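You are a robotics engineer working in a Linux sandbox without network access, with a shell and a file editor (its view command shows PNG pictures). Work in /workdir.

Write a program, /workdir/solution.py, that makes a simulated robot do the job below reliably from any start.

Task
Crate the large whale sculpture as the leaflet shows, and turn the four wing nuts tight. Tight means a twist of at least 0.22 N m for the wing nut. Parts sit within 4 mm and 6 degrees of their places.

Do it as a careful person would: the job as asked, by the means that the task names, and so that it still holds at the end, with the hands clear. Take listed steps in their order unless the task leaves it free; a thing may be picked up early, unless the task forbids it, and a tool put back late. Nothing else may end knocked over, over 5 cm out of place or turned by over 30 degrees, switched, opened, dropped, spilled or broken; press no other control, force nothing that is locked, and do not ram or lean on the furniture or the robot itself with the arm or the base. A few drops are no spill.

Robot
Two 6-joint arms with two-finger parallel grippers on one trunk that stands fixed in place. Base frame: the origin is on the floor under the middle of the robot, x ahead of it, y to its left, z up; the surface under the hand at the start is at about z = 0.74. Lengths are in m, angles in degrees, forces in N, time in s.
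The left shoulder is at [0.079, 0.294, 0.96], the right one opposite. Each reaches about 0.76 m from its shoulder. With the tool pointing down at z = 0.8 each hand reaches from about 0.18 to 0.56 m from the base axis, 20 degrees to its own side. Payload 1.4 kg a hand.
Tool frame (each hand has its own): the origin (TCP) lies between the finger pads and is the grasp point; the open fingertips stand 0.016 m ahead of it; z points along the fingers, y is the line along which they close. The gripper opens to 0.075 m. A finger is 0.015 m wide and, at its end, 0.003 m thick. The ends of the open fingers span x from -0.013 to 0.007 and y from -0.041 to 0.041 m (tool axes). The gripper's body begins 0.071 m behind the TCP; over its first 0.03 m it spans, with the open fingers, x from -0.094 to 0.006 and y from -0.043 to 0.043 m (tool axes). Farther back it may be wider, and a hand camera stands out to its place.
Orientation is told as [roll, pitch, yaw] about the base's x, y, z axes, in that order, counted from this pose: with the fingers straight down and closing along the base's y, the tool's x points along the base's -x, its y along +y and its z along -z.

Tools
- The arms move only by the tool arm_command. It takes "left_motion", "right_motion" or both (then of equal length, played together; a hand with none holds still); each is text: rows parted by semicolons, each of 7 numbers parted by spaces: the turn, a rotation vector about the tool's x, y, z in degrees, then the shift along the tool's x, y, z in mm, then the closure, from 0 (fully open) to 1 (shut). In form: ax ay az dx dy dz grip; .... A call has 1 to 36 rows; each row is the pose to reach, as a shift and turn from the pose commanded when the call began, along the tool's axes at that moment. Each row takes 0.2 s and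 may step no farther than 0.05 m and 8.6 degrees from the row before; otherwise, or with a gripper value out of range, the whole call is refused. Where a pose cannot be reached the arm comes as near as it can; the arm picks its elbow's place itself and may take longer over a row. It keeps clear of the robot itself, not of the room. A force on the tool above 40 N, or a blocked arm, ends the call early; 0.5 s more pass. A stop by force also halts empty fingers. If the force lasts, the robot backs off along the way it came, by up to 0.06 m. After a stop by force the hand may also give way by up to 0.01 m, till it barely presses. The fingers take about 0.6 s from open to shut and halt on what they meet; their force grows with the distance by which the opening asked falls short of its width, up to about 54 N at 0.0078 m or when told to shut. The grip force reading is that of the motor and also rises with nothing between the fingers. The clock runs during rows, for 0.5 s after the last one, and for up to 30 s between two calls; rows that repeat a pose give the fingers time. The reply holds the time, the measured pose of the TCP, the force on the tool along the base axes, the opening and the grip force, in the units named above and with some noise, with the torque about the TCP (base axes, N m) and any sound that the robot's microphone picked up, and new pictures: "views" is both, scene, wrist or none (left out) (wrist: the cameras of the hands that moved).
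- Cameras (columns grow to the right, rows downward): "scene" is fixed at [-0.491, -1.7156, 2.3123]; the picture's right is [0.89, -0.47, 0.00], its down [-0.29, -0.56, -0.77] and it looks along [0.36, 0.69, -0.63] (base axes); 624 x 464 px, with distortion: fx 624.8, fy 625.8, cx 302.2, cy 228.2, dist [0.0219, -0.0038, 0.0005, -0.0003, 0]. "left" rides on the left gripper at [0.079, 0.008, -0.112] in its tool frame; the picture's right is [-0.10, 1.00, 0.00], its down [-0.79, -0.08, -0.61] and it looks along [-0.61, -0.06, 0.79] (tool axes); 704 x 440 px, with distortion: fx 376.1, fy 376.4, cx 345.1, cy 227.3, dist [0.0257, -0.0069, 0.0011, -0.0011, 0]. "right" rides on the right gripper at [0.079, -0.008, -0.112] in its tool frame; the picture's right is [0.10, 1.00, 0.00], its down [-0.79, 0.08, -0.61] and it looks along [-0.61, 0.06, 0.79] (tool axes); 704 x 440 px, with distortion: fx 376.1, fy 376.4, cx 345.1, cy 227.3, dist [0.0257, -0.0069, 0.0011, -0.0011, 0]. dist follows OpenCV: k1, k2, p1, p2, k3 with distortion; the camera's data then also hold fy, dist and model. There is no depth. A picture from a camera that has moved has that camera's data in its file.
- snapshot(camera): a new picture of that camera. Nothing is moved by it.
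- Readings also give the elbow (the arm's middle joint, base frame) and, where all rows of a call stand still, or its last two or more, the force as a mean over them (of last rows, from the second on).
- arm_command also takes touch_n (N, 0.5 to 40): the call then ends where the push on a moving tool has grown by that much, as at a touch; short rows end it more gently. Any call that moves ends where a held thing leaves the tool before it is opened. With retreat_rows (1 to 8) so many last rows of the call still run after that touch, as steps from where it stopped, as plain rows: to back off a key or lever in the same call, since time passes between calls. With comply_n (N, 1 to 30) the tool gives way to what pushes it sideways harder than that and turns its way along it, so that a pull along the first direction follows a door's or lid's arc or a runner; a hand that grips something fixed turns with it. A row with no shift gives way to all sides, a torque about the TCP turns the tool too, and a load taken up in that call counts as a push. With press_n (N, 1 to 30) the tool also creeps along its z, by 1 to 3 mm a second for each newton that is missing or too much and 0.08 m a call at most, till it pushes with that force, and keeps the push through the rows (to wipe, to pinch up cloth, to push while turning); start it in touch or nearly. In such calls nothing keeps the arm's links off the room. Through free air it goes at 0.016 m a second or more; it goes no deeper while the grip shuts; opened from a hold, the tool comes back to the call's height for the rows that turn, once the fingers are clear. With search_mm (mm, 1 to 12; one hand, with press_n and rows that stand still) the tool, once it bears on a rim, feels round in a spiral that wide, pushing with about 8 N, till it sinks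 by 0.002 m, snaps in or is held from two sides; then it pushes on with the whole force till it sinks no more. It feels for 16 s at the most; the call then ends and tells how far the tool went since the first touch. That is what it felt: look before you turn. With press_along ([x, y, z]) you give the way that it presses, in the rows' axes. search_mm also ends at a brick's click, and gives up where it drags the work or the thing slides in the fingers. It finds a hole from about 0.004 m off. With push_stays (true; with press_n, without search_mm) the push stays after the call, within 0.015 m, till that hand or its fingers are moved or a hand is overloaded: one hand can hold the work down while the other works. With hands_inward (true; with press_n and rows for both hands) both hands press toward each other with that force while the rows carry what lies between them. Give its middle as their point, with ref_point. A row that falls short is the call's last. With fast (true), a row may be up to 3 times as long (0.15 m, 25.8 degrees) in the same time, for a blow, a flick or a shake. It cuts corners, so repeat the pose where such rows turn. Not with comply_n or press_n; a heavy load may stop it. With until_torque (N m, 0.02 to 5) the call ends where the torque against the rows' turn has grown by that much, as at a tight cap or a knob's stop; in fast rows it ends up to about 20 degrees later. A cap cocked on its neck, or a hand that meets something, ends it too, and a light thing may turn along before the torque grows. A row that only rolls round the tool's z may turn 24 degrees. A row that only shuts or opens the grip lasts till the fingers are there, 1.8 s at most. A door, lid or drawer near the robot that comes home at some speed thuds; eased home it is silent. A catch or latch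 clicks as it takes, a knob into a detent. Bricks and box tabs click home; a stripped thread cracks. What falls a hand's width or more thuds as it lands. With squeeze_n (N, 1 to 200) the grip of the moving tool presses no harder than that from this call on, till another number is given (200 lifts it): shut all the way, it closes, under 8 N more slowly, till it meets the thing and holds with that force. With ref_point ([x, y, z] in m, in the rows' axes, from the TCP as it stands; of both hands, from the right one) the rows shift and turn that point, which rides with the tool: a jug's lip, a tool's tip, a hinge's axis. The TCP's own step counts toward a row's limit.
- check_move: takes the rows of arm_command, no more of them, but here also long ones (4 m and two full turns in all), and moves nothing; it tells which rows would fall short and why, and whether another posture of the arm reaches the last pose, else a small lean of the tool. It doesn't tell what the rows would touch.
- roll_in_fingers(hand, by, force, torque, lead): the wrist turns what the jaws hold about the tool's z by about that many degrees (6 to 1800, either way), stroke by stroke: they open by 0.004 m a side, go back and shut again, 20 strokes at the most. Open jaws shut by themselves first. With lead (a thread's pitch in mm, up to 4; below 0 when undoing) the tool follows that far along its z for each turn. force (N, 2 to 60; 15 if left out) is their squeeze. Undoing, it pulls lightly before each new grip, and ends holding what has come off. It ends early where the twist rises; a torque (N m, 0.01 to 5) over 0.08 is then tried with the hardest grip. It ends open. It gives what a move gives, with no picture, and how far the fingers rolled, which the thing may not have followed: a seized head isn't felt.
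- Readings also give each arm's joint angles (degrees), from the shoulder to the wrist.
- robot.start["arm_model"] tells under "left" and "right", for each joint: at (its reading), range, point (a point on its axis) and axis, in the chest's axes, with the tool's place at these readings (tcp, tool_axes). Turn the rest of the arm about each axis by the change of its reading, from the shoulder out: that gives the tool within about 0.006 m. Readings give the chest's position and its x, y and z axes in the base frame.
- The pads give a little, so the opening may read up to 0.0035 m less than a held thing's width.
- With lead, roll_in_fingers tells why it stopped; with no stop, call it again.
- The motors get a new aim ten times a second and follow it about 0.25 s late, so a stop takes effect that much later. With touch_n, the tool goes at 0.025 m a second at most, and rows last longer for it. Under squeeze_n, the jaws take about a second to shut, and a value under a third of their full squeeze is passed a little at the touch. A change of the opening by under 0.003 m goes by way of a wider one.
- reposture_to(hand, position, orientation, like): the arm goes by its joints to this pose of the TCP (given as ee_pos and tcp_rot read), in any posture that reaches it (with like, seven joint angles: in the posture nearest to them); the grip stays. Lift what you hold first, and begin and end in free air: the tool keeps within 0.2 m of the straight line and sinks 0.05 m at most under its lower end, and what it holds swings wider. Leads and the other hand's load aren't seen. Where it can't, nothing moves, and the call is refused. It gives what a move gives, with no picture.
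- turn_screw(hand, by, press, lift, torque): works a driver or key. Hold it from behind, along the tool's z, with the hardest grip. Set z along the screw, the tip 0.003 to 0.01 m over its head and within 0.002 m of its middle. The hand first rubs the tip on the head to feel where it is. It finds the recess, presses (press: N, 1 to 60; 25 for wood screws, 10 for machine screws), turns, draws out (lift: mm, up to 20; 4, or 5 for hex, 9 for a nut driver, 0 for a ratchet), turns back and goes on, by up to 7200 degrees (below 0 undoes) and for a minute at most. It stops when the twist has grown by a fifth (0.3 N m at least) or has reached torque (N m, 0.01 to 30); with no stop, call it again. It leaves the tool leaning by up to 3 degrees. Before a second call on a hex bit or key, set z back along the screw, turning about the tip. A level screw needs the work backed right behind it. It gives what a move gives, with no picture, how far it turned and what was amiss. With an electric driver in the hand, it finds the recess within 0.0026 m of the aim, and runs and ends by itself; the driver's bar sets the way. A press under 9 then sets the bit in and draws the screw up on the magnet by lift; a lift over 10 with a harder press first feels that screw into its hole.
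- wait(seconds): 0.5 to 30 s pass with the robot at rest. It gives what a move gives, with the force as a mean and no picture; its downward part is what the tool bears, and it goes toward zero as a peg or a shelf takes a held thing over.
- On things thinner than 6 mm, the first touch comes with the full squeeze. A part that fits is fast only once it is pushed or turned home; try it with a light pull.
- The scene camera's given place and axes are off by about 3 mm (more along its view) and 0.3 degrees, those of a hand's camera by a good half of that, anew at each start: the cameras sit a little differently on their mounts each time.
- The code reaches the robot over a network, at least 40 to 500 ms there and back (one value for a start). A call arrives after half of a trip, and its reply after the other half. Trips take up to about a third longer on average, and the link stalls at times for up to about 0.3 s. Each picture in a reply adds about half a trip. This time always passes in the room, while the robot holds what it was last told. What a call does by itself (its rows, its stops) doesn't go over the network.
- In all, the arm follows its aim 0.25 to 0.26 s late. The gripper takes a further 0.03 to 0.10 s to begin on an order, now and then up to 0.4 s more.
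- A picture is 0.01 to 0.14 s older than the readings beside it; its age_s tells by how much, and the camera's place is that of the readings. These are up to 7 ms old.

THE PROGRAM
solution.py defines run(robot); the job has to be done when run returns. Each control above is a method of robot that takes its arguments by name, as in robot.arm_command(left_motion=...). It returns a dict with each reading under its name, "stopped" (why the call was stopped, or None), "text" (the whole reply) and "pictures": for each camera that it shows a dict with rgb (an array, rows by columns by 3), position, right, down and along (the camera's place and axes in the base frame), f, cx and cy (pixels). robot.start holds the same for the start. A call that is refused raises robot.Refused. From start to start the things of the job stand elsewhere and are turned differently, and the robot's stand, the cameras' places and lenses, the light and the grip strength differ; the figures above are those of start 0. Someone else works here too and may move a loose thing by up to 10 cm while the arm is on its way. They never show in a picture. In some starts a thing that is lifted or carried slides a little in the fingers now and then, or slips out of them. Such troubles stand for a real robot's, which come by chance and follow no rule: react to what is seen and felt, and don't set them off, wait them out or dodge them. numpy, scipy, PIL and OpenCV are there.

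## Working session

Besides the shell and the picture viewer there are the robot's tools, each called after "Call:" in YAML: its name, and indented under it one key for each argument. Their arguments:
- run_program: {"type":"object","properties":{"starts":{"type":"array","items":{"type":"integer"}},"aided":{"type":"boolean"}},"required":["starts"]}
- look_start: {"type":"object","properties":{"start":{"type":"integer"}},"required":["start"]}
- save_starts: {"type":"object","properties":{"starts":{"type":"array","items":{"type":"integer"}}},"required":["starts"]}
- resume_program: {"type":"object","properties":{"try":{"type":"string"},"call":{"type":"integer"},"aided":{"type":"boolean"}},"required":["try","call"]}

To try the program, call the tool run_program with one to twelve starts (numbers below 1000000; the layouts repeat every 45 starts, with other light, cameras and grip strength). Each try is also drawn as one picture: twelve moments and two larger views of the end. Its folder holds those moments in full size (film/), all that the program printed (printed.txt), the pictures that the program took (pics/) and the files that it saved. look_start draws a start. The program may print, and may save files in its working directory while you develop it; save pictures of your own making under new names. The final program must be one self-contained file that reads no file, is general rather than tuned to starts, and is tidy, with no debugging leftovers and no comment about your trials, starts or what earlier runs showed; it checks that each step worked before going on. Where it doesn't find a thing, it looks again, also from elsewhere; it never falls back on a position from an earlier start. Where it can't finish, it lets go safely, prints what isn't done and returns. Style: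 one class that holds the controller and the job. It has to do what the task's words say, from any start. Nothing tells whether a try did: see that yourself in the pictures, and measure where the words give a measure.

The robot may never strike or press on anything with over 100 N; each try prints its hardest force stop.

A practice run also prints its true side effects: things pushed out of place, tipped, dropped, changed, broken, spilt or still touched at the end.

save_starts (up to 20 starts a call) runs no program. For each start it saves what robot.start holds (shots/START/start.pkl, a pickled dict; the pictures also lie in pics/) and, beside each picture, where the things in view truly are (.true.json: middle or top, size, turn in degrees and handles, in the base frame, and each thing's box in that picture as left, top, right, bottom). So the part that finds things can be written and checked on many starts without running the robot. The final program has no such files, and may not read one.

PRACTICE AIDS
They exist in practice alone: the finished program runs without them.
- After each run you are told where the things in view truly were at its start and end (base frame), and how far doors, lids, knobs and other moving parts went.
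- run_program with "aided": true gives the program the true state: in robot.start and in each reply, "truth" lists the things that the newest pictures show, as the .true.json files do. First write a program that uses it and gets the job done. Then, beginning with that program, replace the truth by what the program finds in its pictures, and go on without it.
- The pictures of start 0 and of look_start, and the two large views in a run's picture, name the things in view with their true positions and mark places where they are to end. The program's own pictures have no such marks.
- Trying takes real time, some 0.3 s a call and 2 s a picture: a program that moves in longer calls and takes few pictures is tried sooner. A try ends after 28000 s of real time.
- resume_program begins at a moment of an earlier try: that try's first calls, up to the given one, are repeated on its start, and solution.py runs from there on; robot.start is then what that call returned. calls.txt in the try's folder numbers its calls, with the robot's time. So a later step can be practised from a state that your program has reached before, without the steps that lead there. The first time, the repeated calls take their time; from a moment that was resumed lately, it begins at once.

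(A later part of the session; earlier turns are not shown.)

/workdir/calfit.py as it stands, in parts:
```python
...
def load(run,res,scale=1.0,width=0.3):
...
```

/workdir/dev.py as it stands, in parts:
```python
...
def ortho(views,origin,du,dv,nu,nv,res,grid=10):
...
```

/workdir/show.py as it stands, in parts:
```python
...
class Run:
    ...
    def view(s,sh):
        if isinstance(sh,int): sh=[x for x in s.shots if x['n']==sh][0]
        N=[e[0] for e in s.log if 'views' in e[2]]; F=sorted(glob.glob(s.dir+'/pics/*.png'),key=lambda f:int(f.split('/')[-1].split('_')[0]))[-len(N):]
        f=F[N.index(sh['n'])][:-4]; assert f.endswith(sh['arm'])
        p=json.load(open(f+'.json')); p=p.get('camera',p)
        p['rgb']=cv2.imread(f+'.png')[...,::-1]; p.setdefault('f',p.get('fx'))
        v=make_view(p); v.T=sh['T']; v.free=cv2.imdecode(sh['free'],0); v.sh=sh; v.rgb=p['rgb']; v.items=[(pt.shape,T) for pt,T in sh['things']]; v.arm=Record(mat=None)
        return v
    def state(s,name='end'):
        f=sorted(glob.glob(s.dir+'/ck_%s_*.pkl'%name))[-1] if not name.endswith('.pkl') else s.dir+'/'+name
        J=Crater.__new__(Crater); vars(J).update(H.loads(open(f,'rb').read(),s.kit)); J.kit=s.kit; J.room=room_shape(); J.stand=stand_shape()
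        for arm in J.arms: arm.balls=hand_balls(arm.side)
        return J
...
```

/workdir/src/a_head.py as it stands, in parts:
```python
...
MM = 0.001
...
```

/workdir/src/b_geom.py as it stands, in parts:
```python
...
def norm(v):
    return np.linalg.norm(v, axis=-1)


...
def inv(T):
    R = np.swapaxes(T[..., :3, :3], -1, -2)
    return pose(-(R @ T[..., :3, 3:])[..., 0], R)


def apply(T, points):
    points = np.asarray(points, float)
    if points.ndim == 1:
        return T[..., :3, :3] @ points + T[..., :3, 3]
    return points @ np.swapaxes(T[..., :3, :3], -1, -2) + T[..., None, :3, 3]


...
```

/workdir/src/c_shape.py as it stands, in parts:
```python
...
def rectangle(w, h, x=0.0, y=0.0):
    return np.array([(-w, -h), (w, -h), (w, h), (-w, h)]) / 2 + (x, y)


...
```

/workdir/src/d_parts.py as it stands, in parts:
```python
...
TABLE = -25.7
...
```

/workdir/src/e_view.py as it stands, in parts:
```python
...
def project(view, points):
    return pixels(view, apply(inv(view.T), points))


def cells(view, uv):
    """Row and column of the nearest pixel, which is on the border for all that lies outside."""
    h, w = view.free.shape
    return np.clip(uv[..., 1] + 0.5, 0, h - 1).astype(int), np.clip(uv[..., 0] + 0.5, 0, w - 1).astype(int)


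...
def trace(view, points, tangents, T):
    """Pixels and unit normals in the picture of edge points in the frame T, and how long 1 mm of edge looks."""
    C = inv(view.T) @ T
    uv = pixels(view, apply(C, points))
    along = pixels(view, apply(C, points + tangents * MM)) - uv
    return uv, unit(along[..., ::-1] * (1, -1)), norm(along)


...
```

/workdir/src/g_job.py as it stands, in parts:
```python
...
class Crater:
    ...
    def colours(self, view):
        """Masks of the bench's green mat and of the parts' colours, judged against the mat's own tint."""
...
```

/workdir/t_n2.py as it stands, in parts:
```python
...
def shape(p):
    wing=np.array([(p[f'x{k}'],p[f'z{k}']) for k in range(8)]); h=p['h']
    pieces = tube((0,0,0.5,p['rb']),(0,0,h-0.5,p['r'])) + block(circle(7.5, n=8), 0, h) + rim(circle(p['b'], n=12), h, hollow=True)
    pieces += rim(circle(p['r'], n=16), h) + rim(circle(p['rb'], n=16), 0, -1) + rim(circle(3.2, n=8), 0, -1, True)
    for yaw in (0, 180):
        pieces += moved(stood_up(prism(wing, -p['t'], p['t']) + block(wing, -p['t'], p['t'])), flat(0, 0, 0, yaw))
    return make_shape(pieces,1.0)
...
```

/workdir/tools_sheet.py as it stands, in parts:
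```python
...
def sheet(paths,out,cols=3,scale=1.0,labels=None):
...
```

```bash
cd /workdir && ls shots | tr '\n' ' '; ls shots/5 shots/5/pics; ls runs/031_start50 | head -30; cat tools_lay.py | head -40; python - <<'E'
import json
t=json.load(open('/workdir/shots/5/pics/000_scene.true.json'))
print(type(t)); 
for x in (t if isinstance(t,list) else t.get('things',t)): print(x)
E
```

```text
0 1 10 11 12 13 14 15 16 17 18 19 2 20 21 22 23 24 25 26 27 28 29 3 30 31 32 33 34 35 36 37 38 39 4 40 41 42 43 44 45 46 5 6 7 8 9 90 shots/5:
pics
start.pkl

shots/5/pics:
000_left.json
000_left.png
000_left.true.json
000_right.json
000_right.png
000_right.true.json
000_scene.json
000_scene.png
000_scene.true.json
calls.txt
ck_end_55.pkl
film
film.png
log.pkl
pics
printed.txt
solution.py
trace.txt
import json,glob,pickle,numpy as np
def things(i):
    out=[]
    for c in ['scene','left','right']:
        for t in json.load(open(f'shots/{i}/pics/000_{c}.true.json'))['things']:
            if not any(o['name']==t['name'] and o['centre']==t['centre'] for o in out): out.append(t)
    return out
if __name__=='__main__':
    names=set()
    for i in list(range(45)):
        T=things(i)
        for t in T: names.add((t['name'],tuple(t['size']),tuple(k for k in t)))
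        s=pickle.load(open(f'shots/{i}/start.pkl','rb'))
        f=lambda n:' '.join(f"({t['centre'][0]:.2f},{t['centre'][1]:.2f},{t['yaw']:.0f}{'' if not t['tilt'] else ' TILT%d'%t['tilt']})" for t in T if t['name']==n)
        print(i,'cam',s['pictures']['scene']['position'].round(2),s['pictures']['scene']['rgb'].shape[:2],round(s['pictures']['scene']['f']),'chest',s['chest position'],s['pictures']['left']['rgb'].shape[:2],round(s['pictures']['left']['f']))
        print('   P',f('corner post'),'| C',f('foam cradle'),'| W',f('large whale sculpture'),'| L',f('crate lid'))
    for n in names: print(n)
<class 'dict'>
{'name': 'foam cradle', 'centre': [0.572, -0.201, 0.758], 'size': [0.058, 0.016, 0.036], 'yaw': -139.0, 'tilt': 0, 'foot_top_z': [0.74, 0.776], 'box': [374, 221, 390, 245]}
{'name': 'foam cradle', 'centre': [0.569, -0.298, 0.758], 'size': [0.058, 0.016, 0.036], 'yaw': -11.0, 'tilt': 0, 'foot_top_z': [0.74, 0.776], 'box': [384, 255, 410, 270]}
{'name': 'large whale sculpture', 'centre': [0.517, 0.297, 0.761], 'size': [0.166, 0.1, 0.041], 'yaw': -85.0, 'tilt': 0, 'foot_top_z': [0.74, 0.781], 'box': [305, 115, 322, 138]}
{'name': 'corner post', 'centre': [0.226, -0.35, 0.787], 'size': [0.028, 0.028, 0.095], 'yaw': 44.0, 'tilt': 0, 'foot_top_z': [0.74, 0.835], 'box': [261, 294, 280, 328]}
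{'name': 'corner post', 'centre': [0.461, -0.314, 0.787], 'size': [0.028, 0.028, 0.095], 'yaw': 81.0, 'tilt': 0, 'foot_top_z': [0.74, 0.835], 'box': [352, 256, 370, 287]}
{'name': 'corner post', 'centre': [0.349, -0.317, 0.787], 'size': [0.028, 0.028, 0.095], 'yaw': 167.0, 'tilt': 0, 'foot_top_z': [0.74, 0.835], 'box': [310, 269, 324, 300]}
{'name': 'corner post', 'centre': [0.253, -0.264, 0.787], 'size': [0.028, 0.028, 0.095], 'yaw': -73.0, 'tilt': 0, 'foot_top_z': [0.74, 0.835], 'box': [264, 260, 282, 293]}
{'name': 'long slat', 'centre': [0.326, 0.184, 0.768], 'size': [0.22, 0.008, 0.044], 'yaw': 4.0, 'tilt': 0, 'foot_top_z': [0.746, 0.79], 'box': [222, 148, 262, 167]}
{'name': 'long slat', 'centre': [0.328, 0.15, 0.768], 'size': [0.22, 0.008, 0.044], 'yaw': 4.0, 'tilt': 0, 'foot_top_z': [0.746, 0.79], 'box': [225, 156, 264, 176]}
{'name': 'long slat', 'centre': [0.331, 0.116, 0.768], 'size': [0.22, 0.008, 0.044], 'yaw': 4.0, 'tilt': 0, 'foot_top_z': [0.746, 0.79], 'box': [227, 158, 300, 185]}
{'name': 'long slat', 'centre': [0.333, 0.082, 0.768], 'size': [0.22, 0.008, 0.044], 'yaw': 4.0, 'tilt': 0, 'foot_top_z': [0.746, 0.79], 'box': [231, 162, 304, 190]}
{'name': 'short slat', 'centre': [0.264, 0.366, 0.768], 'size': [0.11, 0.008, 0.044], 'yaw': 16.0, 'tilt': 0, 'foot_top_z': [0.746, 0.79]}
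{'name': 'short slat', 'centre': [0.273, 0.334, 0.768], 'size': [0.11, 0.008, 0.044], 'yaw': 16.0, 'tilt': 0, 'foot_top_z': [0.746, 0.79], 'box': [215, 119, 246, 139]}
{'name': 'short slat', 'centre': [0.282, 0.301, 0.768], 'size': [0.11, 0.008, 0.044], 'yaw': 16.0, 'tilt': 0, 'foot_top_z': [0.746, 0.79], 'box': [219, 126, 241, 143]}
{'name': 'short slat', 'centre': [0.291, 0.268, 0.768], 'size': [0.11, 0.008, 0.044], 'yaw': 16.0, 'tilt': 0, 'foot_top_z': [0.746, 0.79], 'box': [227, 133, 241, 142]}
{'name': 'crate lid', 'centre': [0.476, -0.537, 0.756], 'size': [0.272, 0.162, 0.032], 'yaw': 91.0, 'tilt': 0, 'foot_top_z': [0.74, 0.772], 'box': [347, 300, 470, 440]}
```

```bash
cd /workdir && cat > t_mos.py <<'E'
from show import *
ims=[]
for s in sys.argv[1].split(','):
    R=Run(sorted(glob.glob('/workdir/runs/*_start'+s))[-1].split('/')[-1]); J=R.state(sys.argv[2] if len(sys.argv)>2 else 'end')
    views=[R.view(x) for x in R.shots[:30]]
    res=1.25
    im=ortho(views,(-300,-620,TABLE+4),(0,1,0),(1,0,0),1220,620,res,50)
    for t in J.things:
        for c in t.part.shape.corners:
            p=(apply(t.T,c)[:,[1,0]]/MM+(620,300))/res
            cv2.polylines(im,[cv2.convexHull(p.astype(np.int32))],True,(255,0,255),1)
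    cv2.rectangle(im,*[tuple(((b[::-1]/MM+(620,300))/res).astype(int)) for b in J.bench],(0,255,255))
    ims.append(im)
cv2.imwrite('tmp/a.png',np.vstack(ims))
E
python t_mos.py 50,60,66
```

```text
(no output)
```

View /workdir/tmp/a.png

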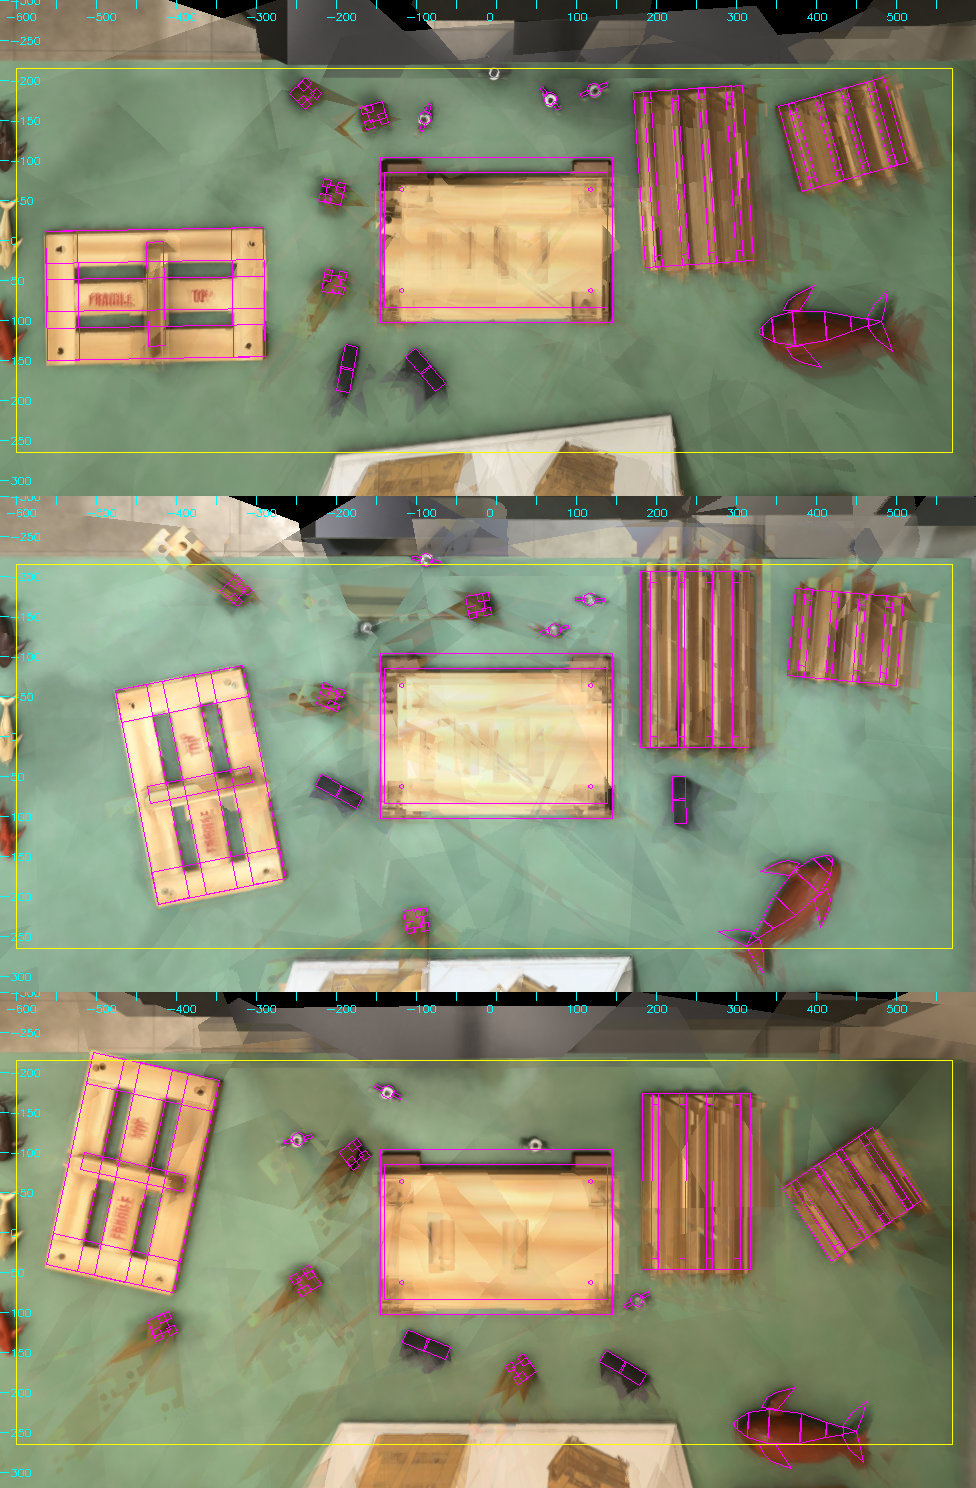

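```bash
cd /workdir && cat > t_nut.py <<'E'
from show import *
ims=[];names=[]
for s,p in (('50',(-208,-3)),('60',(-135,-163)),('66',(-108,48))):
    R=Run('031_start'+s); J=R.state('end'); views=[R.view(x) for x in R.shots]
    P=np.r_[p,TABLE+6]*MM; k=0
    L=[]
    for v in views:
        u=project(v,P)
        if v.free[cells(v,u)] and apply(inv(v.T),P)[2]>0: L.append((norm(v.T[:3,3]-P),v))
    L.sort(key=lambda a:a[0]); print(s,[(v.sh['n'],round(d*1e3)) for d,v in L])
    for d,v in L[:8]:
        u=project(v,P); A=np.array([[3,0,75-3*u[0]],[0,3,75-3*u[1]]])
        im=cv2.warpAffine(np.ascontiguousarray(v.rgb[...,::-1]),A,(150,150),flags=cv2.INTER_CUBIC)
        M=J.colours(v); m=cv2.warpAffine(np.dstack([M['grey']*255,M['mat']*255,M['wood']*255]),A,(150,150),flags=cv2.INTER_NEAREST)
        ims.append(np.vstack([im,m])); names.append('%s:%d'%(s,v.sh['n']))
    while len(ims)%8: ims.append(ims[-1]*0); names.append('')
sheet(ims,'tmp/a.png',8,1,names)
E
python t_nut.py
```

```text
50 [(54, 346), (8, 346), (24, 351)]
60 [(8, 392), (36, 482), (11, 719)]
66 [(22, 354), (37, 377), (8, 403), (6, 454)]
```

View /workdir/tmp/a.png

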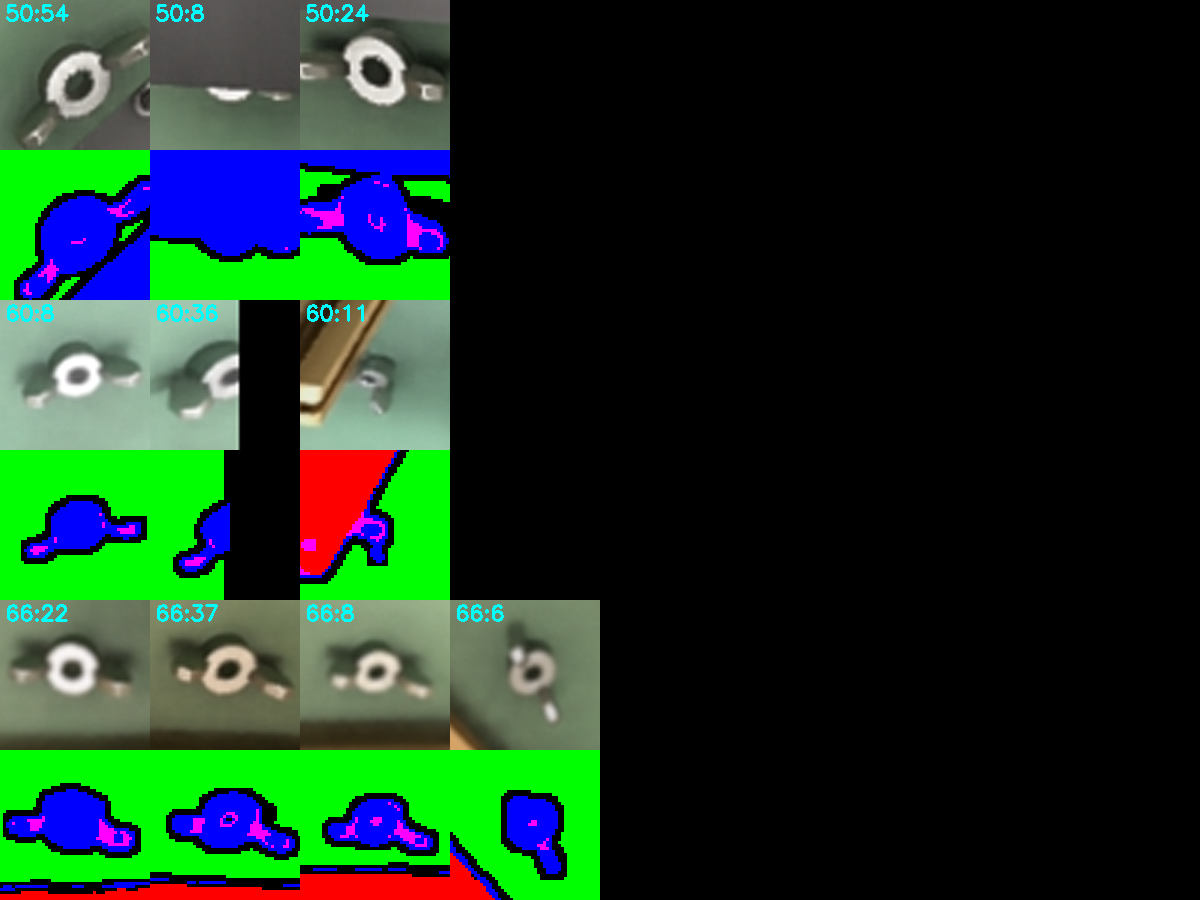

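```bash
cd /workdir && grep -v "track\|detect\|share" runs/031_start48/trace.txt | cut -c1-150 | awk '/peck/{n++; if(n<0)next} {print}' | sed -n '1,400p' | grep -v "settle" | awk '{ if ($3=="peck") {p++; last=$0} else { if(p) print "   pecks:",p,last; p=0; print } }'
```

```text
[56 150] MOVE cradle (163.9 14.7 -25.4|0.2 0.0 24.7) right tilt 18/18 skew 0 pinch [-17.   0.  22.] cost 0.8 seat (0.0 22.0 -4.8|0.0 0.0 0.0)
[64 168] grip w 15.4
   pecks: 2 [76 189] peck [ 0.1 -0.  -3.8] [ 0.1 -0.  -4.3] F [-1. -0.  3.] w 15.3
[77 191] bottom [0.9 0.8 1.3] [ 0.2 -0.3 -0.1] F [ 1.  0. -1.] w 15.3
[81 196]   search cradle True [-1.33 -0.55 -0.54  0.12  1.29 -0.17]
[81 196] left [-0.4  0.2  0.8] [ 0.3  1.  -0.3] F [ 2.  0. -1.] w 23.5
[81 196] MOVE cradle (145.8 86.8 -24.5|0.1 0.1 58.5) right tilt 30/30 skew 0 pinch [17.  0. 22.] cost 1.2 seat (0.0 -64.0 -4.8|0.0 0.0 0.0)
[90 213] grip w 15.5
   pecks: 4 [105 238] peck [-0.6 -0.2 -4.3] [-0.6 -0.2 -4.1] F [-0. -0.  4.] w 15.4
[106 240] bottom [ 0.2 -0.4  0.8] [-0. -0. -0.] F [-1. -1.  0.] w 15.4
[110 245]   search cradle True [-0.03  0.36 -0.25 -0.23  0.12 -0.61]
[110 245] left [ 0.3 -0.3  0.5] [-0.2  0.1 -0.7] F [ 2.  0. -1.] w 23.2
[110 245] MOVE whale (160.3 226.5 -26.1|-0.5 -0.2 -168.9) right tilt 36/36 skew 0 pinch [24.  0. 23.] cost 1.7 seat (0.0 0.0 15.0|0.0 0.0 -90.0)
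[119 265] grip w 42.4
[121 268]   search whale False [-0.87 -0.34 -1.29  0.42  1.68  0.6 ]
[125 280]   search whale False [ 0.14  0.13  0.16  0.3  -0.09 -0.02]
[129 288] bottom [-2.2 -0.2  2.4] [-0.   0.4  0.2] F [0. 0. 1.] w 42.2
[133 293]   search whale True [ 1.94  0.51 -2.44  0.44 -3.63 -0.52]
[133 293] left [-0.1  0.  -0.6] [ 0.3 -3.2 -0.4] F [-0.  0. -1.] w 51.2
[133 293] MOVE post (-121.6 -112.5 -25.8|-0.1 -0.1 152.9) right tilt 30/30 skew 0 pinch [ 0.   0.  47.5] cost 0.2 seat (-63.0 -118.0 -4.8|0.0 0.0 0.0)
[140 310] grip w 27.4
   pecks: 2 [153 334] peck [-0.9 -1.2 -8.4] [-0.9 -1.2 -8.6] F [-0.  0.  0.] w 27.4
[154 340] bottom [-0.   0.3  0.6] [ 0.1 -0.3  0.1] F [-0.  2.  0.] w 27.4
[158 345]   search post True [-0.04  0.03  0.88 -0.26 -0.02 -0.44]
[158 345] left [-0.4  0.5  0.8] [-0.  -0.2 -0.4] F [ 0.  0. -1.] w 35.5
[158 345] MOVE post (15.0 -190.6 -25.4|0.2 -0.2 -130.7) right tilt 42/42 skew 0 pinch [ 0.   0.  47.5] cost 0.3 seat (-63.0 118.0 -4.8|0.0 0.0 -90.0)
[166 362] grip w 27.2
   pecks: 2 [178 383] peck [ 1.1 -1.1 -8.6] [ 1.1 -1.1 -8.2] F [0. 0. 1.] w 27.2
[179 389] bottom [-0.1  0.8  1.5] [-0.1  0.1 -0.2] F [0. 0. 2.] w 27.2
[183 394]   search post True [ 0.76 -0.04 -1.49  0.12 -0.12 -1.84]
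[183 394] left [ 0.5  0.5 -0.2] [ 0. -0. -2.] F [ 1.  1. -1.] w 36.1
[183 394] MOVE post (107.4 -188.1 -25.1|-0.2 -0.0 71.7) right tilt 12/12 skew 0 pinch [ 0.  0. 65.] cost 0.5 seat (63.0 -118.0 -4.8|0.0 0.0 90.0)
[191 410] grip w 27.5
   pecks: 2 [203 428] peck [ 0.5  0.8 -6.4] [ 0.5  0.9 -6.3] F [1. 0. 1.] w 27.5
[204 434] bottom [-0.7 -0.1  0.5] [-0.2  0.1 -0.2] F [-1.  0.  1.] w 27.5
[208 440]   search post True [ 0.42  0.18 -0.05 -0.08  0.01 -0.51]
[208 440] left [-0.3  0.1  0.4] [-0.3  0.  -0.8] F [-0.  0. -1.] w 35.5
[208 440] MOVE post (-168.1 -263.0 -24.7|0.4 -0.4 -149.7) right tilt 24/24 skew 0 pinch [ 0.  0. 65.] cost 0.5 seat (63.0 118.0 -4.8|0.0 0.0 180.0)
[216 455] grip w 27.3
   pecks: 2 [228 476] peck [ 1.   0.8 -6.8] [ 1.   0.8 -6.7] F [2. 1. 1.] w 27.3
[229 482] bottom [-0.   1.4  0.3] [ 0.1 -0.1 -0. ] F [-3. -1.  0.] w 27.3
[233 488]   search post True [-0.36 -1.22  1.55 -0.07  0.16 -0.02]
[233 488] left [0.2 0.4 0.3] [ 0.   0.1 -0.1] F [2. 1. 0.] w 36.1
[233 488] MOVE long slat (-64.4 233.7 -20.9|-0.5 0.2 -180.0) right tilt 1/0 skew 0 pinch [ 0.  0. 30.] cost 0.6 seat (63.0 0.0 0.0|0.0 0.0 90.0)
[240 503] grip w 7.2
   pecks: 3 [251 523] peck [ -1.    0.5 -11.1] [-1.1  1.7 -7. ] F [-1. -1.  0.] w 7.1
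[252 528] bottom [-1.3 -0.3  0.1] [-0.5  0.3 -0.3] F [ 0. -0.  3.] w 7.1
[255 532]   search long slat True [ 2.58  0.73 -3.16  0.62  0.34  0.24]
[255 532] left [ 1.3  0.6 -3.7] [ 0.1  0.6 -0. ] F [-1.  0. -1.] w 15.9
[255 532] MOVE long slat (-65.0 199.5 -20.9|-0.5 0.3 -180.0) right tilt 1/0 skew 0 pinch [ 0.  0. 30.] cost 0.7 seat (-63.0 0.0 0.0|0.0 0.0 90.0)
[261 546] grip w 7.0
   pecks: 4 [279 581] peck [ -1.6   0.6 -10.3] [-1.6 -0.1 -7. ] F [-0. -1. -0.] w 6.9
[280 586] bottom [-0.5 -0.2  0. ] [-0.3  0.1 -0.4] F [-0.  0.  2.] w 6.9
[284 592]   search long slat True [ 2.06  1.18 -1.17  0.35  0.41  0.26]
[284 592] left [ 1.2  0.8 -1.2] [ 0.   0.6 -0.2] F [-0.  0. -1.] w 16.0
[284 592] MOVE long slat (-63.6 268.0 -20.8|-0.4 0.2 179.8) right tilt 12/12 skew 0 pinch [ 0.  0. 30.] cost 2.3 seat (63.0 0.0 15.0|0.0 0.0 -90.0)
[292 611] grip w 7.3
   pecks: 3 [304 642] peck [ -0.6   1.4 -11.8] [-0.6  1.3 -8.4] F [-2. -1. -0.] w 7.3
[305 646] bottom [-0.3  0.9 40.5] [ 0.4  0.2 -0.2] F [ 0. -0. 14.] w 7.3
[308 650]   search long slat True [ -0.16   2.65 -17.54  -4.23   0.09   0.07]
[308 650] left [0.  3.1 0.2] [-4.2  0.2 -0.1] F [ 0.  0. -1.] w 16.0
[308 650] MOVE long slat (-64.8 301.5 -20.1|-0.4 0.3 179.8) right tilt 18/18 skew 0 pinch [ 0.  0. 30.] cost 3.1 seat (63.0 0.0 30.0|0.0 0.0 -90.0)
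[317 667] grip w 7.3
   pecks: 2 [327 694] peck [ 0.3  0.4 -2.7] [ 0.3  2.  -6.1] F [1. 0. 2.] w 7.2
[328 699] bottom [-1.5  1.6 81.4] [ 2.1  1.2 -0.1] F [-3. -1. 21.] w 7.3
[331 703]   search long slat True [ -0.13   0.51 -34.72   0.13  -1.2    0.65]
[331 703] left [-0.3  0.1  1.7] [ 0.1 -0.9  0.7] F [ 0.  0. -1.] w 16.4
[331 703] MOVE short slat (-54.1 419.1 -20.7|-0.4 0.1 161.4) left tilt 24/24 skew 0 pinch [ 0.  0. 30.] cost 1.0 seat (0.0 118.0 0.0|0.0 0.0 180.0)
[339 716] grip w 6.8
   pecks: 5 [360 754] peck [-2.  -0.  -5.8] [-2.1 -0.3 -2.1] F [-1.  1.  0.] w 6.8
[361 760] bottom [-0.4  1.1  0.8] [ 1.2 -0.5 -0.4] F [-3.  3. -0.] w 6.8
[367 768]   search short slat False [0. 0. 0. 0. 0. 0.]
[367 768] left [-2.3 -0.1  0.8] [ 1.1 -0.2 -0.2] F [ 2.  1. -2.] w 16.1
[377 787] MOVE short slat (-65.3 386.0 -20.3|-0.5 0.0 161.6) left tilt 24/24 skew 0 pinch [ 0.  0. 30.] cost 1.1 seat (0.0 118.0 0.0|0.0 0.0 180.0)
[386 802] grip w 7.0
   pecks: 3 [401 829] peck [-1.2 -0.3 -9.2] [-1.3 -0.4 -5.4] F [-2.  2. -1.] w 6.9
[402 835] bottom [-1.5  1.5 42. ] [ 1.1  0.9 -0.4] F [-7.  5. 16.] w 7.0
[407 841]   search short slat True [-0.56 -1.    1.    0.88 -2.43 -6.93]
[407 841] left [ 0.  -4.2  0.1] [ 0.8 -2.8 -7.2] F [ 2. -2. -3.] w 16.3
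[407 841] MOVE short slat (-43.9 450.7 -20.4|-0.4 0.0 161.5) left tilt 18/18 skew 0 pinch [ 0.  0. 30.] cost 3.1 seat (0.0 118.0 30.0|0.0 0.0 180.0)
[415 856] grip w 7.4
   pecks: 15 [468 950] peck [ 2.4 -2.1 -0. ] [ 2.1 -2.8  8.1] F [ 1. -1.  5.] w 7.3
[471 956] TROUBLE RuntimeError('the short slat does not go into its place') put_in
[477 969] down [ 0.6 -1.3 -0.5] [-0.1  0.2  0.2] F [-2.  2.  1.] w 7.3
[485 983] MOVE short slat (-32.5 483.1 -20.4|-0.4 0.0 161.7) left tilt 18/18 skew 0 pinch [ 0.  0. 30.] cost 3.1 seat (0.0 118.0 30.0|0.0 0.0 180.0)
[493 997] grip w 7.2
   pecks: 15 [546 1091] peck [ 0.6 -0.6 -0.7] [ 0.3 -0.9  6.9] F [ 1. -2.  5.] w 7.2
[549 1096] TROUBLE RuntimeError('the short slat does not go into its place') put_in
[556 1113] down [ 0.5  0.8 -0.4] [ 0.1 -0.2 -0.1] F [-2.  3.  1.] w 7.2
[559 1117] MOVE short slat (-152.1 5.6 -25.9|-0.1 0.1 89.6) right tilt 24/24 skew 0 pinch [ 0.  0. 30.] cost 1.2 seat (0.0 -118.0 0.0|0.0 0.0 0.0)
[566 1136] grip w 6.9
   pecks: 3 [581 1166] peck [ -1.4  -0.1 -10. ] [-1.4  0.3 -7.9] F [-2. -0. -0.] w 6.8
[582 1172] bottom [-0.7 -0.4  1.5] [ 0.1 -0.   0.6] F [-0. -0.  5.] w 6.8
[586 1177]   search short slat True [ 1.11  0.62 -1.44  0.3   0.14 -0.1 ]
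[586 1177] left [0.6 0.3 0.1] [0.4 0.1 0.5] F [ 1. -0. -1.] w 16.0
[586 1177] MOVE short slat (0.0 121.7 0.2|0.8 -2.6 172.6) left tilt 9/12 skew 0 pinch [24.  0. 30.] cost 5.1 seat (0.0 118.0 30.0|0.0 0.0 180.0)
[595 1204] TROUBLE RuntimeError('the hand met something on its way to the short slat') carry
[608 1228] TROUBLE LookupError('no hand can bring a short slat to its place') advance
[609 1240] end cpu 136 wall 1697
```

```bash
cd /workdir && cat > tr.sh <<'E'
#!/bin/bash
grep -v "track\|detect\|share\|settle" runs/$1/trace.txt | cut -c1-${2:-150} | awk '{ if ($3=="peck") {p++; last=$0} else if ($3=="stroke") {s++; last=$0} else { if(p) print "   pecks:",p,last; if(s) print "   strokes:",s,last; p=0; s=0; print } }'
E
chmod +x tr.sh; ./tr.sh 031_start54; echo; ./tr.sh 031_start49
```

```text
[28 63] MOVE cradle (121.5 248.0 -26.3|-0.2 0.0 91.3) left tilt 36/36 skew 0 pinch [-17.   0.  22.] cost 1.1 seat (0.0 -64.0 -4.8|0.0 0.0 180.0)
[36 90] grip w 15.4
   pecks: 3 [47 115] peck [ 1.3 -1.2  0.2] [ 1.3 -1.   0.6] F [-0.  1.  5.] w 15.4
[50 119]   search cradle False [-0.15  0.11  3.1  -0.08 -1.81 -0.  ]
   pecks: 6 [57 134] peck [-0.4 -0.9  0.1] [-0.4 -0.7  0.2] F [-1.  1.  6.] w 15.4
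[60 138]   search cradle True [ 4.86 -0.76 -1.66 -1.04 -5.74 -0.27]
   pecks: 1 [60 138] peck [-2.9  0.6  1.4] [-3.1  0.1 -3.3] F [-2.  2.  5.] w 15.4
[63 142]   search cradle False [ 0.21  0.64  0.17  0.71 -0.01  0.4 ]
   pecks: 2 [64 145] peck [ 0.9  0.1 -1.2] [ 0.9  0.1 -0.8] F [-2.  2.  5.] w 15.4
[67 149]   search cradle False [ 1.99 -0.2   2.25  0.03 -1.11 -0.32]
   pecks: 6 [74 164] peck [-2.7 -0.7  1.5] [-2.7 -1.   1.7] F [ 0. -1.  6.] w 15.4
[77 168]   search cradle False [ 0.11  0.03  0.14  0.08  0.09 -0.03]
   pecks: 3 [79 174] peck [ 1.1 -1.8  5.1] [ 1.  -2.   6.4] F [ 1. -2.  5.] w 15.4
[82 178]   search cradle False [  6.46  -0.89  -4.68  -1.42 -11.28  -0.07]
   pecks: 3 [84 184] peck [1.  1.1 0.3] [1.  1.  0.4] F [-2.  0.  4.] w 15.4
[87 188] TROUBLE RuntimeError('the cradle does not go into its place') put_in
[93 200] down [-6.9 -0.7  4. ] [-0.4  1.3  0.1] F [-1.  1.  2.] w 15.4
[96 204] MOVE cradle (-146.4 -2.1 -25.6|0.0 -0.5 105.9) right tilt 12/12 skew 0 pinch [-17.   0.  22.] cost 0.8 seat (0.0 -64.0 -4.8|0.0 0.0 0.0)
[103 218] grip w 15.4
   pecks: 2 [115 238] peck [-0.8 -0.4 -3.4] [-0.8 -0.9 -4.3] F [-1. -0.  4.] w 15.4
[116 240] bottom [-0.6 -0.4  1.4] [-0.1  0.   0. ] F [ 2. -0.  1.] w 15.4
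[120 244]   search cradle True [-0.58 -0.33 -0.32  0.03  0.13  0.16]
[120 244] left [-0.8 -0.3  0.8] [ 0.  -0.   0.2] F [ 0. -0. -1.] w 23.2
[120 244] MOVE cradle (175.9 58.7 -26.7|-0.0 0.3 114.1) left tilt 42/42 skew 0 pinch [17.  0. 22.] cost 1.1 seat (0.0 22.0 -4.8|0.0 0.0 180.0)
[130 258] grip w 15.3
   pecks: 24 [178 348] peck [ 0.3  0.8 -0.2] [0.3 1.1 0.1] F [-3.  1.  6.] w 15.3
[181 352] TROUBLE RuntimeError('the cradle does not go into its place') put_in
[187 366] down [-1.4 -1.9  0.9] [-0.6  0.3  0.1] F [-0.  1.  2.] w 15.3
[190 369] MOVE cradle (151.5 31.4 -25.3|0.1 0.2 106.1) left tilt 42/42 skew 0 pinch [17.  0. 22.] cost 1.1 seat (0.0 22.0 -4.8|0.0 0.0 180.0)
[197 377] grip w 15.3
   pecks: 2 [207 393] peck [0.9 0.7 0.4] [0.9 0.6 0.8] F [-2.  1.  5.] w 15.3
[210 397]   search cradle False [-0.08  0.01 -0.6   0.    0.2  -0.05]
   pecks: 1 [210 397] peck [-0.9  0.3 -3.7] [-0.9  0.3 -4.5] F [-0.  1.  4.] w 15.3
[211 399] bottom [-0.2 -0.4  1.2] [ 0.   0.2 -0.1] F [-1.  1.  1.] w 15.3
[215 403]   search cradle True [ 0.99  0.87 -0.37  0.48 -0.34 -0.02]
[215 403] left [0.9 0.4 0.6] [ 0.5 -0.2 -0.1] F [ 1. -1. -1.] w 23.3
[215 403] MOVE whale (157.1 398.8 -27.5|0.1 -0.4 -106.2) left tilt 17/17 skew 0 pinch [24.  0. 23.] cost 2.7 seat (0.0 0.0 15.0|0.0 0.0 -90.0)
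[223 419] grip w 42.0
[229 429]   search whale False [ 1.16  0.19 -0.31 -0.33  0.19 -0.01]
[232 433]   search whale False [ 0.83  0.22 -1.29  0.07 -2.29 -0.41]
[233 436] bottom [-1.9  0.6  3. ] [-0.   0.1 -0. ] F [-1.  1.  4.] w 42.0
[237 440]   search whale True [-0.29 -1.66 -1.82  0.43 -2.19  1.4 ]
[237 440] left [-0.5  0.   0.2] [ 0.9 -2.2  1.2] F [ 2. -2. -0.] w 51.6
[237 440] MOVE post (-147.6 -117.0 -25.4|0.1 -0.0 166.1) left tilt 42/42 skew 0 pinch [ 0.   0.  47.5] cost 0.3 seat (63.0 118.0 -4.8|0.0 0.0 180.0)
[246 453] grip w 27.3
   pecks: 2 [257 475] peck [  1.   -0.9 -10.6] [  1.   -1.  -10.3] F [-0. -1.  1.] w 27.3
[258 481] bottom [1.  0.8 0.4] [ 0.3 -0.2  0.1] F [-0.  0.  1.] w 27.3
[261 484]   search post True [-0.76 -1.13 -0.72 -1.81  0.35 -1.27]
[261 484] left [ 0.  -0.5 -0.4] [-1.5  0.2 -1.2] F [ 0. -0. -1.] w 35.5
[261 484] MOVE post (2.6 -200.2 -26.9|0.1 0.1 -177.4) right tilt 42/42 skew 0 pinch [ 0.   0.  47.5] cost 0.3 seat (-63.0 118.0 -4.8|0.0 0.0 -90.0)
[268 496] grip w 27.2
   pecks: 2 [281 517] peck [  1.2  -1.1 -11.8] [  1.2  -0.9 -11.6] F [-1. -0. -0.] w 27.2
[282 523] bottom [-1.2  0.1  4.8] [-0.2  0.4 -0. ] F [-2. -4.  5.] w 27.2
[286 528]   search post True [ 2.22  0.16 -5.18  0.37 -0.88  0.06]
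[286 528] left [ 0.9  0.3 -0.1] [ 0.1 -0.4 -0.1] F [ 1.  1. -1.] w 36.0
[286 528] MOVE post (243.2 -203.9 -26.3|-0.0 0.0 33.8) right tilt 36/36 skew 0 pinch [ 0.   0.  47.5] cost 0.3 seat (63.0 -118.0 -4.8|0.0 0.0 90.0)
[292 541] grip w 27.1
   pecks: 2 [305 559] peck [-0.4  1.1 -9.2] [-0.4  1.1 -8.8] F [-0.  1.  0.] w 27.1
[306 565] bottom [-0.2 -0.1  1. ] [-0.3 -0.3 -0. ] F [-2. -1.  1.] w 27.1
[310 570]   search post True [ 0.52 -0.1  -1.27  0.34 -0.01  0.55]
[310 570] left [ 0.5 -0.  -0.4] [ 0.  -0.2  0.6] F [-0.  0. -1.] w 35.8
[310 570] MOVE post (118.5 -99.7 -26.4|0.0 -0.1 79.9) right tilt 6/6 skew 0 pinch [ 0.  0. 65.] cost 0.7 seat (-63.0 -118.0 -4.8|0.0 0.0 0.0)
[318 584] grip w 27.6
   pecks: 2 [330 605] peck [-1.2 -1.  -9.2] [-1.2 -1.1 -9.4] F [ 0.  1. -0.] w 27.6
[331 611] bottom [-0.  -0.   0.3] [0.1 0.1 0.1] F [-1. -0.  3.] w 27.6
[335 615]   search post True [-0.45 -0.68  1.15 -0.38 -0.09 -0.12]
[335 615] left [-0.5 -0.7  1.1] [-0.3 -0.  -0.1] F [-0. -1. -1.] w 35.9
[335 615] MOVE long slat (-65.5 223.8 -22.1|0.2 -0.1 9.0) left tilt 12/12 skew 0 pinch [ 0.  0. 30.] cost 0.9 seat (-63.0 0.0 0.0|0.0 0.0 -90.0)
[344 630] grip w 7.1
   pecks: 15 [399 716] peck [ 1.5 -0.2 -0.1] [ 1.4 -1.2 -6.4] F [-1.  2. -0.] w 7.1
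[402 721] TROUBLE RuntimeError('the long slat does not go into its place') put_in
[403 722]   search long slat True [-2.48  0.88  4.61 -0.36  5.86 -1.41]
[409 735] down [5.  0.  4.5] [ 0.2 -1.  -0.1] F [-0.  1.  4.] w 7.1
[412 739] MOVE long slat (-59.9 191.8 -21.7|0.2 -0.1 9.0) left tilt 12/12 skew 0 pinch [ 0.  0. 30.] cost 0.9 seat (-63.0 0.0 0.0|0.0 0.0 -90.0)
[418 752] grip w 7.2
   pecks: 3 [434 782] peck [-1.9 -1.9 -9.9] [-1.9 -1.4 -7.5] F [ 2. -2.  1.] w 7.2
[435 787] bottom [ 0.7  0.6 -0.4] [-0.  -0.3 -0.2] F [-1.  1.  2.] w 7.2
[439 792]   search long slat True [ 0.09 -3.32  0.44 -3.16 -0.3   0.4 ]
[439 792] left [ 1.  -3.1  0.1] [-3.2 -0.6  0.1] F [ 0. -0. -1.] w 16.0
[439 792] MOVE long slat (-178.9 -98.5 -26.2|-0.3 -0.2 -88.5) right tilt 12/12 skew 0 pinch [-25.   0.  30.] cost 1.2 seat (63.0 0.0 0.0|0.0 0.0 -90.0
[446 808] grip w 7.0
   pecks: 3 [462 836] peck [-1.6 -0.3 -8.6] [-1.7 -0.5 -4.2] F [-2. -2. -1.] w 7.0
[463 841] bottom [-0.3  0.9 -0.1] [ 0.1  0.1 -0.2] F [-2. -1.  1.] w 7.0
[467 846]   search long slat True [-1.1  -1.02 -0.46  0.49 -0.27  0.22]
[467 846] left [-1.3 -0.6 -0.4] [ 0.6 -0.3  0. ] F [ 0.  0. -1.] w 16.1
[467 846] MOVE short slat (-49.2 380.1 -21.6|0.5 -0.2 16.3) left tilt 30/30 skew 0 pinch [12.  0. 30.] cost 0.7 seat (0.0 118.0 0.0|0.0 0.0 0.0)
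[476 858] grip w 7.1
   pecks: 3 [491 882] peck [ -0.5  -0.4 -10.5] [-0.6  0.9 -5.6] F [-2.  1. -0.] w 7.1
[492 887] bottom [-0.6  0.1 -0.1] [-0.2 -0.1  0.5] F [-1. -0.  2.] w 7.1
[496 892]   search short slat True [-0.88 -0.3  -0.86 -2.95  0.07 -0.84]
[496 892] left [-1.3 -0.  -1. ] [-3.2 -0.  -0.3] F [ 1. -1. -0.] w 16.0
[496 892] MOVE short slat (-58.7 413.3 -22.3|0.5 -0.3 16.0) left tilt 48/48 skew 0 pinch [12.  0. 30.] cost 7.6 spot (125.0 30.0 -25.7|0.0 0.0 -90.0)
[505 909] grip w 7.0
[511 924] down [ 1.5  0.3 -0.8] [ 0.3 -0.2 -0.3] F [-1. -0.  2.] w 7.0
[514 927] MOVE short slat (126.0 28.8 -25.5|-0.1 0.0 -90.3) right tilt 30/30 skew 0 pinch [-12.   0.  30.] cost 1.0 seat (0.0 -118.0 0.0|0.0 0.0 180.0
[523 944] grip w 7.0
   pecks: 2 [536 966] peck [ -1.   -0.1 -16.5] [ -1.1   0.2 -12.6] F [-1. -1.  0.] w 7.0
[537 971] bottom [ 0.6 -0.5 -0.2] [-0.3 -0.1  0.7] F [-2. -1. 11.] w 7.0
[541 976]   search short slat True [-8.17 -0.91 11.39 -2.88  2.06 -1.04]
[541 976] left [-0.2 -0.5 -0.8] [-3.   0.3 -0.3] F [ 6. -0. -2.] w 16.1
[541 976] MOVE long slat (-75.1 293.6 -21.5|0.1 -0.0 8.8) left tilt 12/12 skew 0 pinch [ 0.  0. 30.] cost 0.0 seat (-63.0 0.0 44.0|0.0 0.0 -90.0)
[549 988] grip w 7.1
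   pecks: 15 [603 1069] peck [ 0.4 -0.1 -0.5] [ 0.4 -1.   4.3] F [ 2. -2.  1.] w 7.1
[606 1074] TROUBLE RuntimeError('the long slat does not go into its place') put_in
[612 1088] down [0.1 3.4 2.9] [ 0.8 -0.2  0.1] F [-1.  0.  2.] w 7.1
[615 1092] MOVE long slat (-70.3 259.6 -21.5|0.3 0.0 8.9) left tilt 12/12 skew 0 pinch [ 0.  0. 30.] cost 0.0 seat (-63.0 0.0 44.0|0.0 0.0 -90.0)
[622 1104] grip w 6.9
   pecks: 13 [668 1173] peck [-1.4  1.9  1.7] [-1.4  0.3  2.6] F [ 2. -3. -0.] w 6.9
[671 1178]   search long slat False [ 0.03  0.24 -0.03  0.23  0.02  0.  ]
   pecks: 1 [671 1178] peck [-2.5 -2.   4.4] [-2.7 -1.9 -4.4] F [ 1. -1. -0.] w 6.9
[674 1182]   search long slat False [-0.06  0.02  0.04  0.09 -0.01 -0.01]
   pecks: 1 [674 1182] peck [ 2.1 -0.9 -0.2] [ 2.  -1.5 -6.1] F [-2.  2. -0.] w 6.9
[677 1188] TROUBLE RuntimeError('the long slat does not go into its place') put_in
[678 1189]   search long slat True [-5.08 -0.92 -5.16  0.28  5.33 -1.15]
[684 1203] down [ 2.1 -0.8  3.3] [ 0.  0. -0.] F [-1. -2.  4.] w 6.9
[692 1215] TROUBLE LookupError('no hand can bring a long slat to its place') advance
[693 1221] end cpu 127 wall 1635

[30 72] MOVE cradle (11.5 -225.3 -25.4|0.0 -0.1 167.2) right tilt 12/12 skew 0 pinch [17.  0. 22.] cost 0.8 seat (0.0 -64.0 -4.8|0.0 0.0 180.0)
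[38 95] grip w 15.0
   pecks: 5 [54 127] peck [-1.   0.1  0.4] [-1.  -0.2  0.5] F [ 1. -0.  6.] w 15.0
[57 132]   search cradle True [ 2.21  0.4   1.86  0.15 -5.02 -0.12]
   pecks: 19 [87 197] peck [ 0.4  0.9 -0.8] [ 0.4  1.1 -0.8] F [-1. -0.  6.] w 15.0
[90 202] TROUBLE RuntimeError('the cradle does not go into its place') put_in
[96 216] down [0.3 1.  0.8] [ 0.2  0.1 -0.2] F [-2. -0.  2.] w 15.0
[99 220] MOVE cradle (24.1 -217.3 -26.1|-0.0 0.2 -123.0) right tilt 12/12 skew 0 pinch [17.  0. 22.] cost 0.8 seat (0.0 -64.0 -4.8|0.0 0.0 180.0)
[108 234] grip w 15.3
   pecks: 1 [116 249] peck [ 0.1 -0.3  5.5] [ 0.1 -0.3  5.5] F [-2. -1.  0.] w 15.3
[119 254]   search cradle False [-0.85 -0.07  2.82 -0.04  0.9   0.11]
   pecks: 22 [156 332] peck [-1.1 -0.6 -3.4] [-1.1 -0.6 -2.7] F [-1. -0.  4.] w 15.3
[157 334] bottom [0.2 0.  2.1] [ 0.1 -0.1  0.1] F [ 2.  1. -1.] w 15.3
[161 340]   search cradle True [-0.21  0.03 -1.01  0.07  0.24  0.32]
[161 340] left [-0.2 -0.1  0.7] [0.1 0.2 0.4] F [ 0. -0. -1.] w 23.3
[161 340] MOVE cradle (129.8 -139.1 -25.5|-0.0 -0.1 76.5) right tilt 54/54 skew 12 pinch [17.  0. 22.] cost 3.3 seat (0.0 22.0 -4.8|0.0 0.0 0.0)
[169 356] grip w 15.6
   pecks: 24 [217 456] peck [-0.4  0.1 -0.3] [-0.5  0.7 -0.8] F [-4.  0.  7.] w 15.6
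[220 461] TROUBLE RuntimeError('the cradle does not go into its place') put_in
[222 464] TROUBLE RuntimeError('there is no room to put the cradle down') free_hands
[224 467] TROUBLE RuntimeError('there is no room to put the cradle down') free_hands
[226 471] TROUBLE RuntimeError('there is no room to put the cradle down') free_hands
[228 474] TROUBLE RuntimeError('there is no room to put the cradle down') free_hands
[230 477] TROUBLE RuntimeError('there is no room to put the cradle down') free_hands
[232 480] TROUBLE RuntimeError('there is no room to put the cradle down') free_hands
[236 492] end cpu 34 wall 576
```

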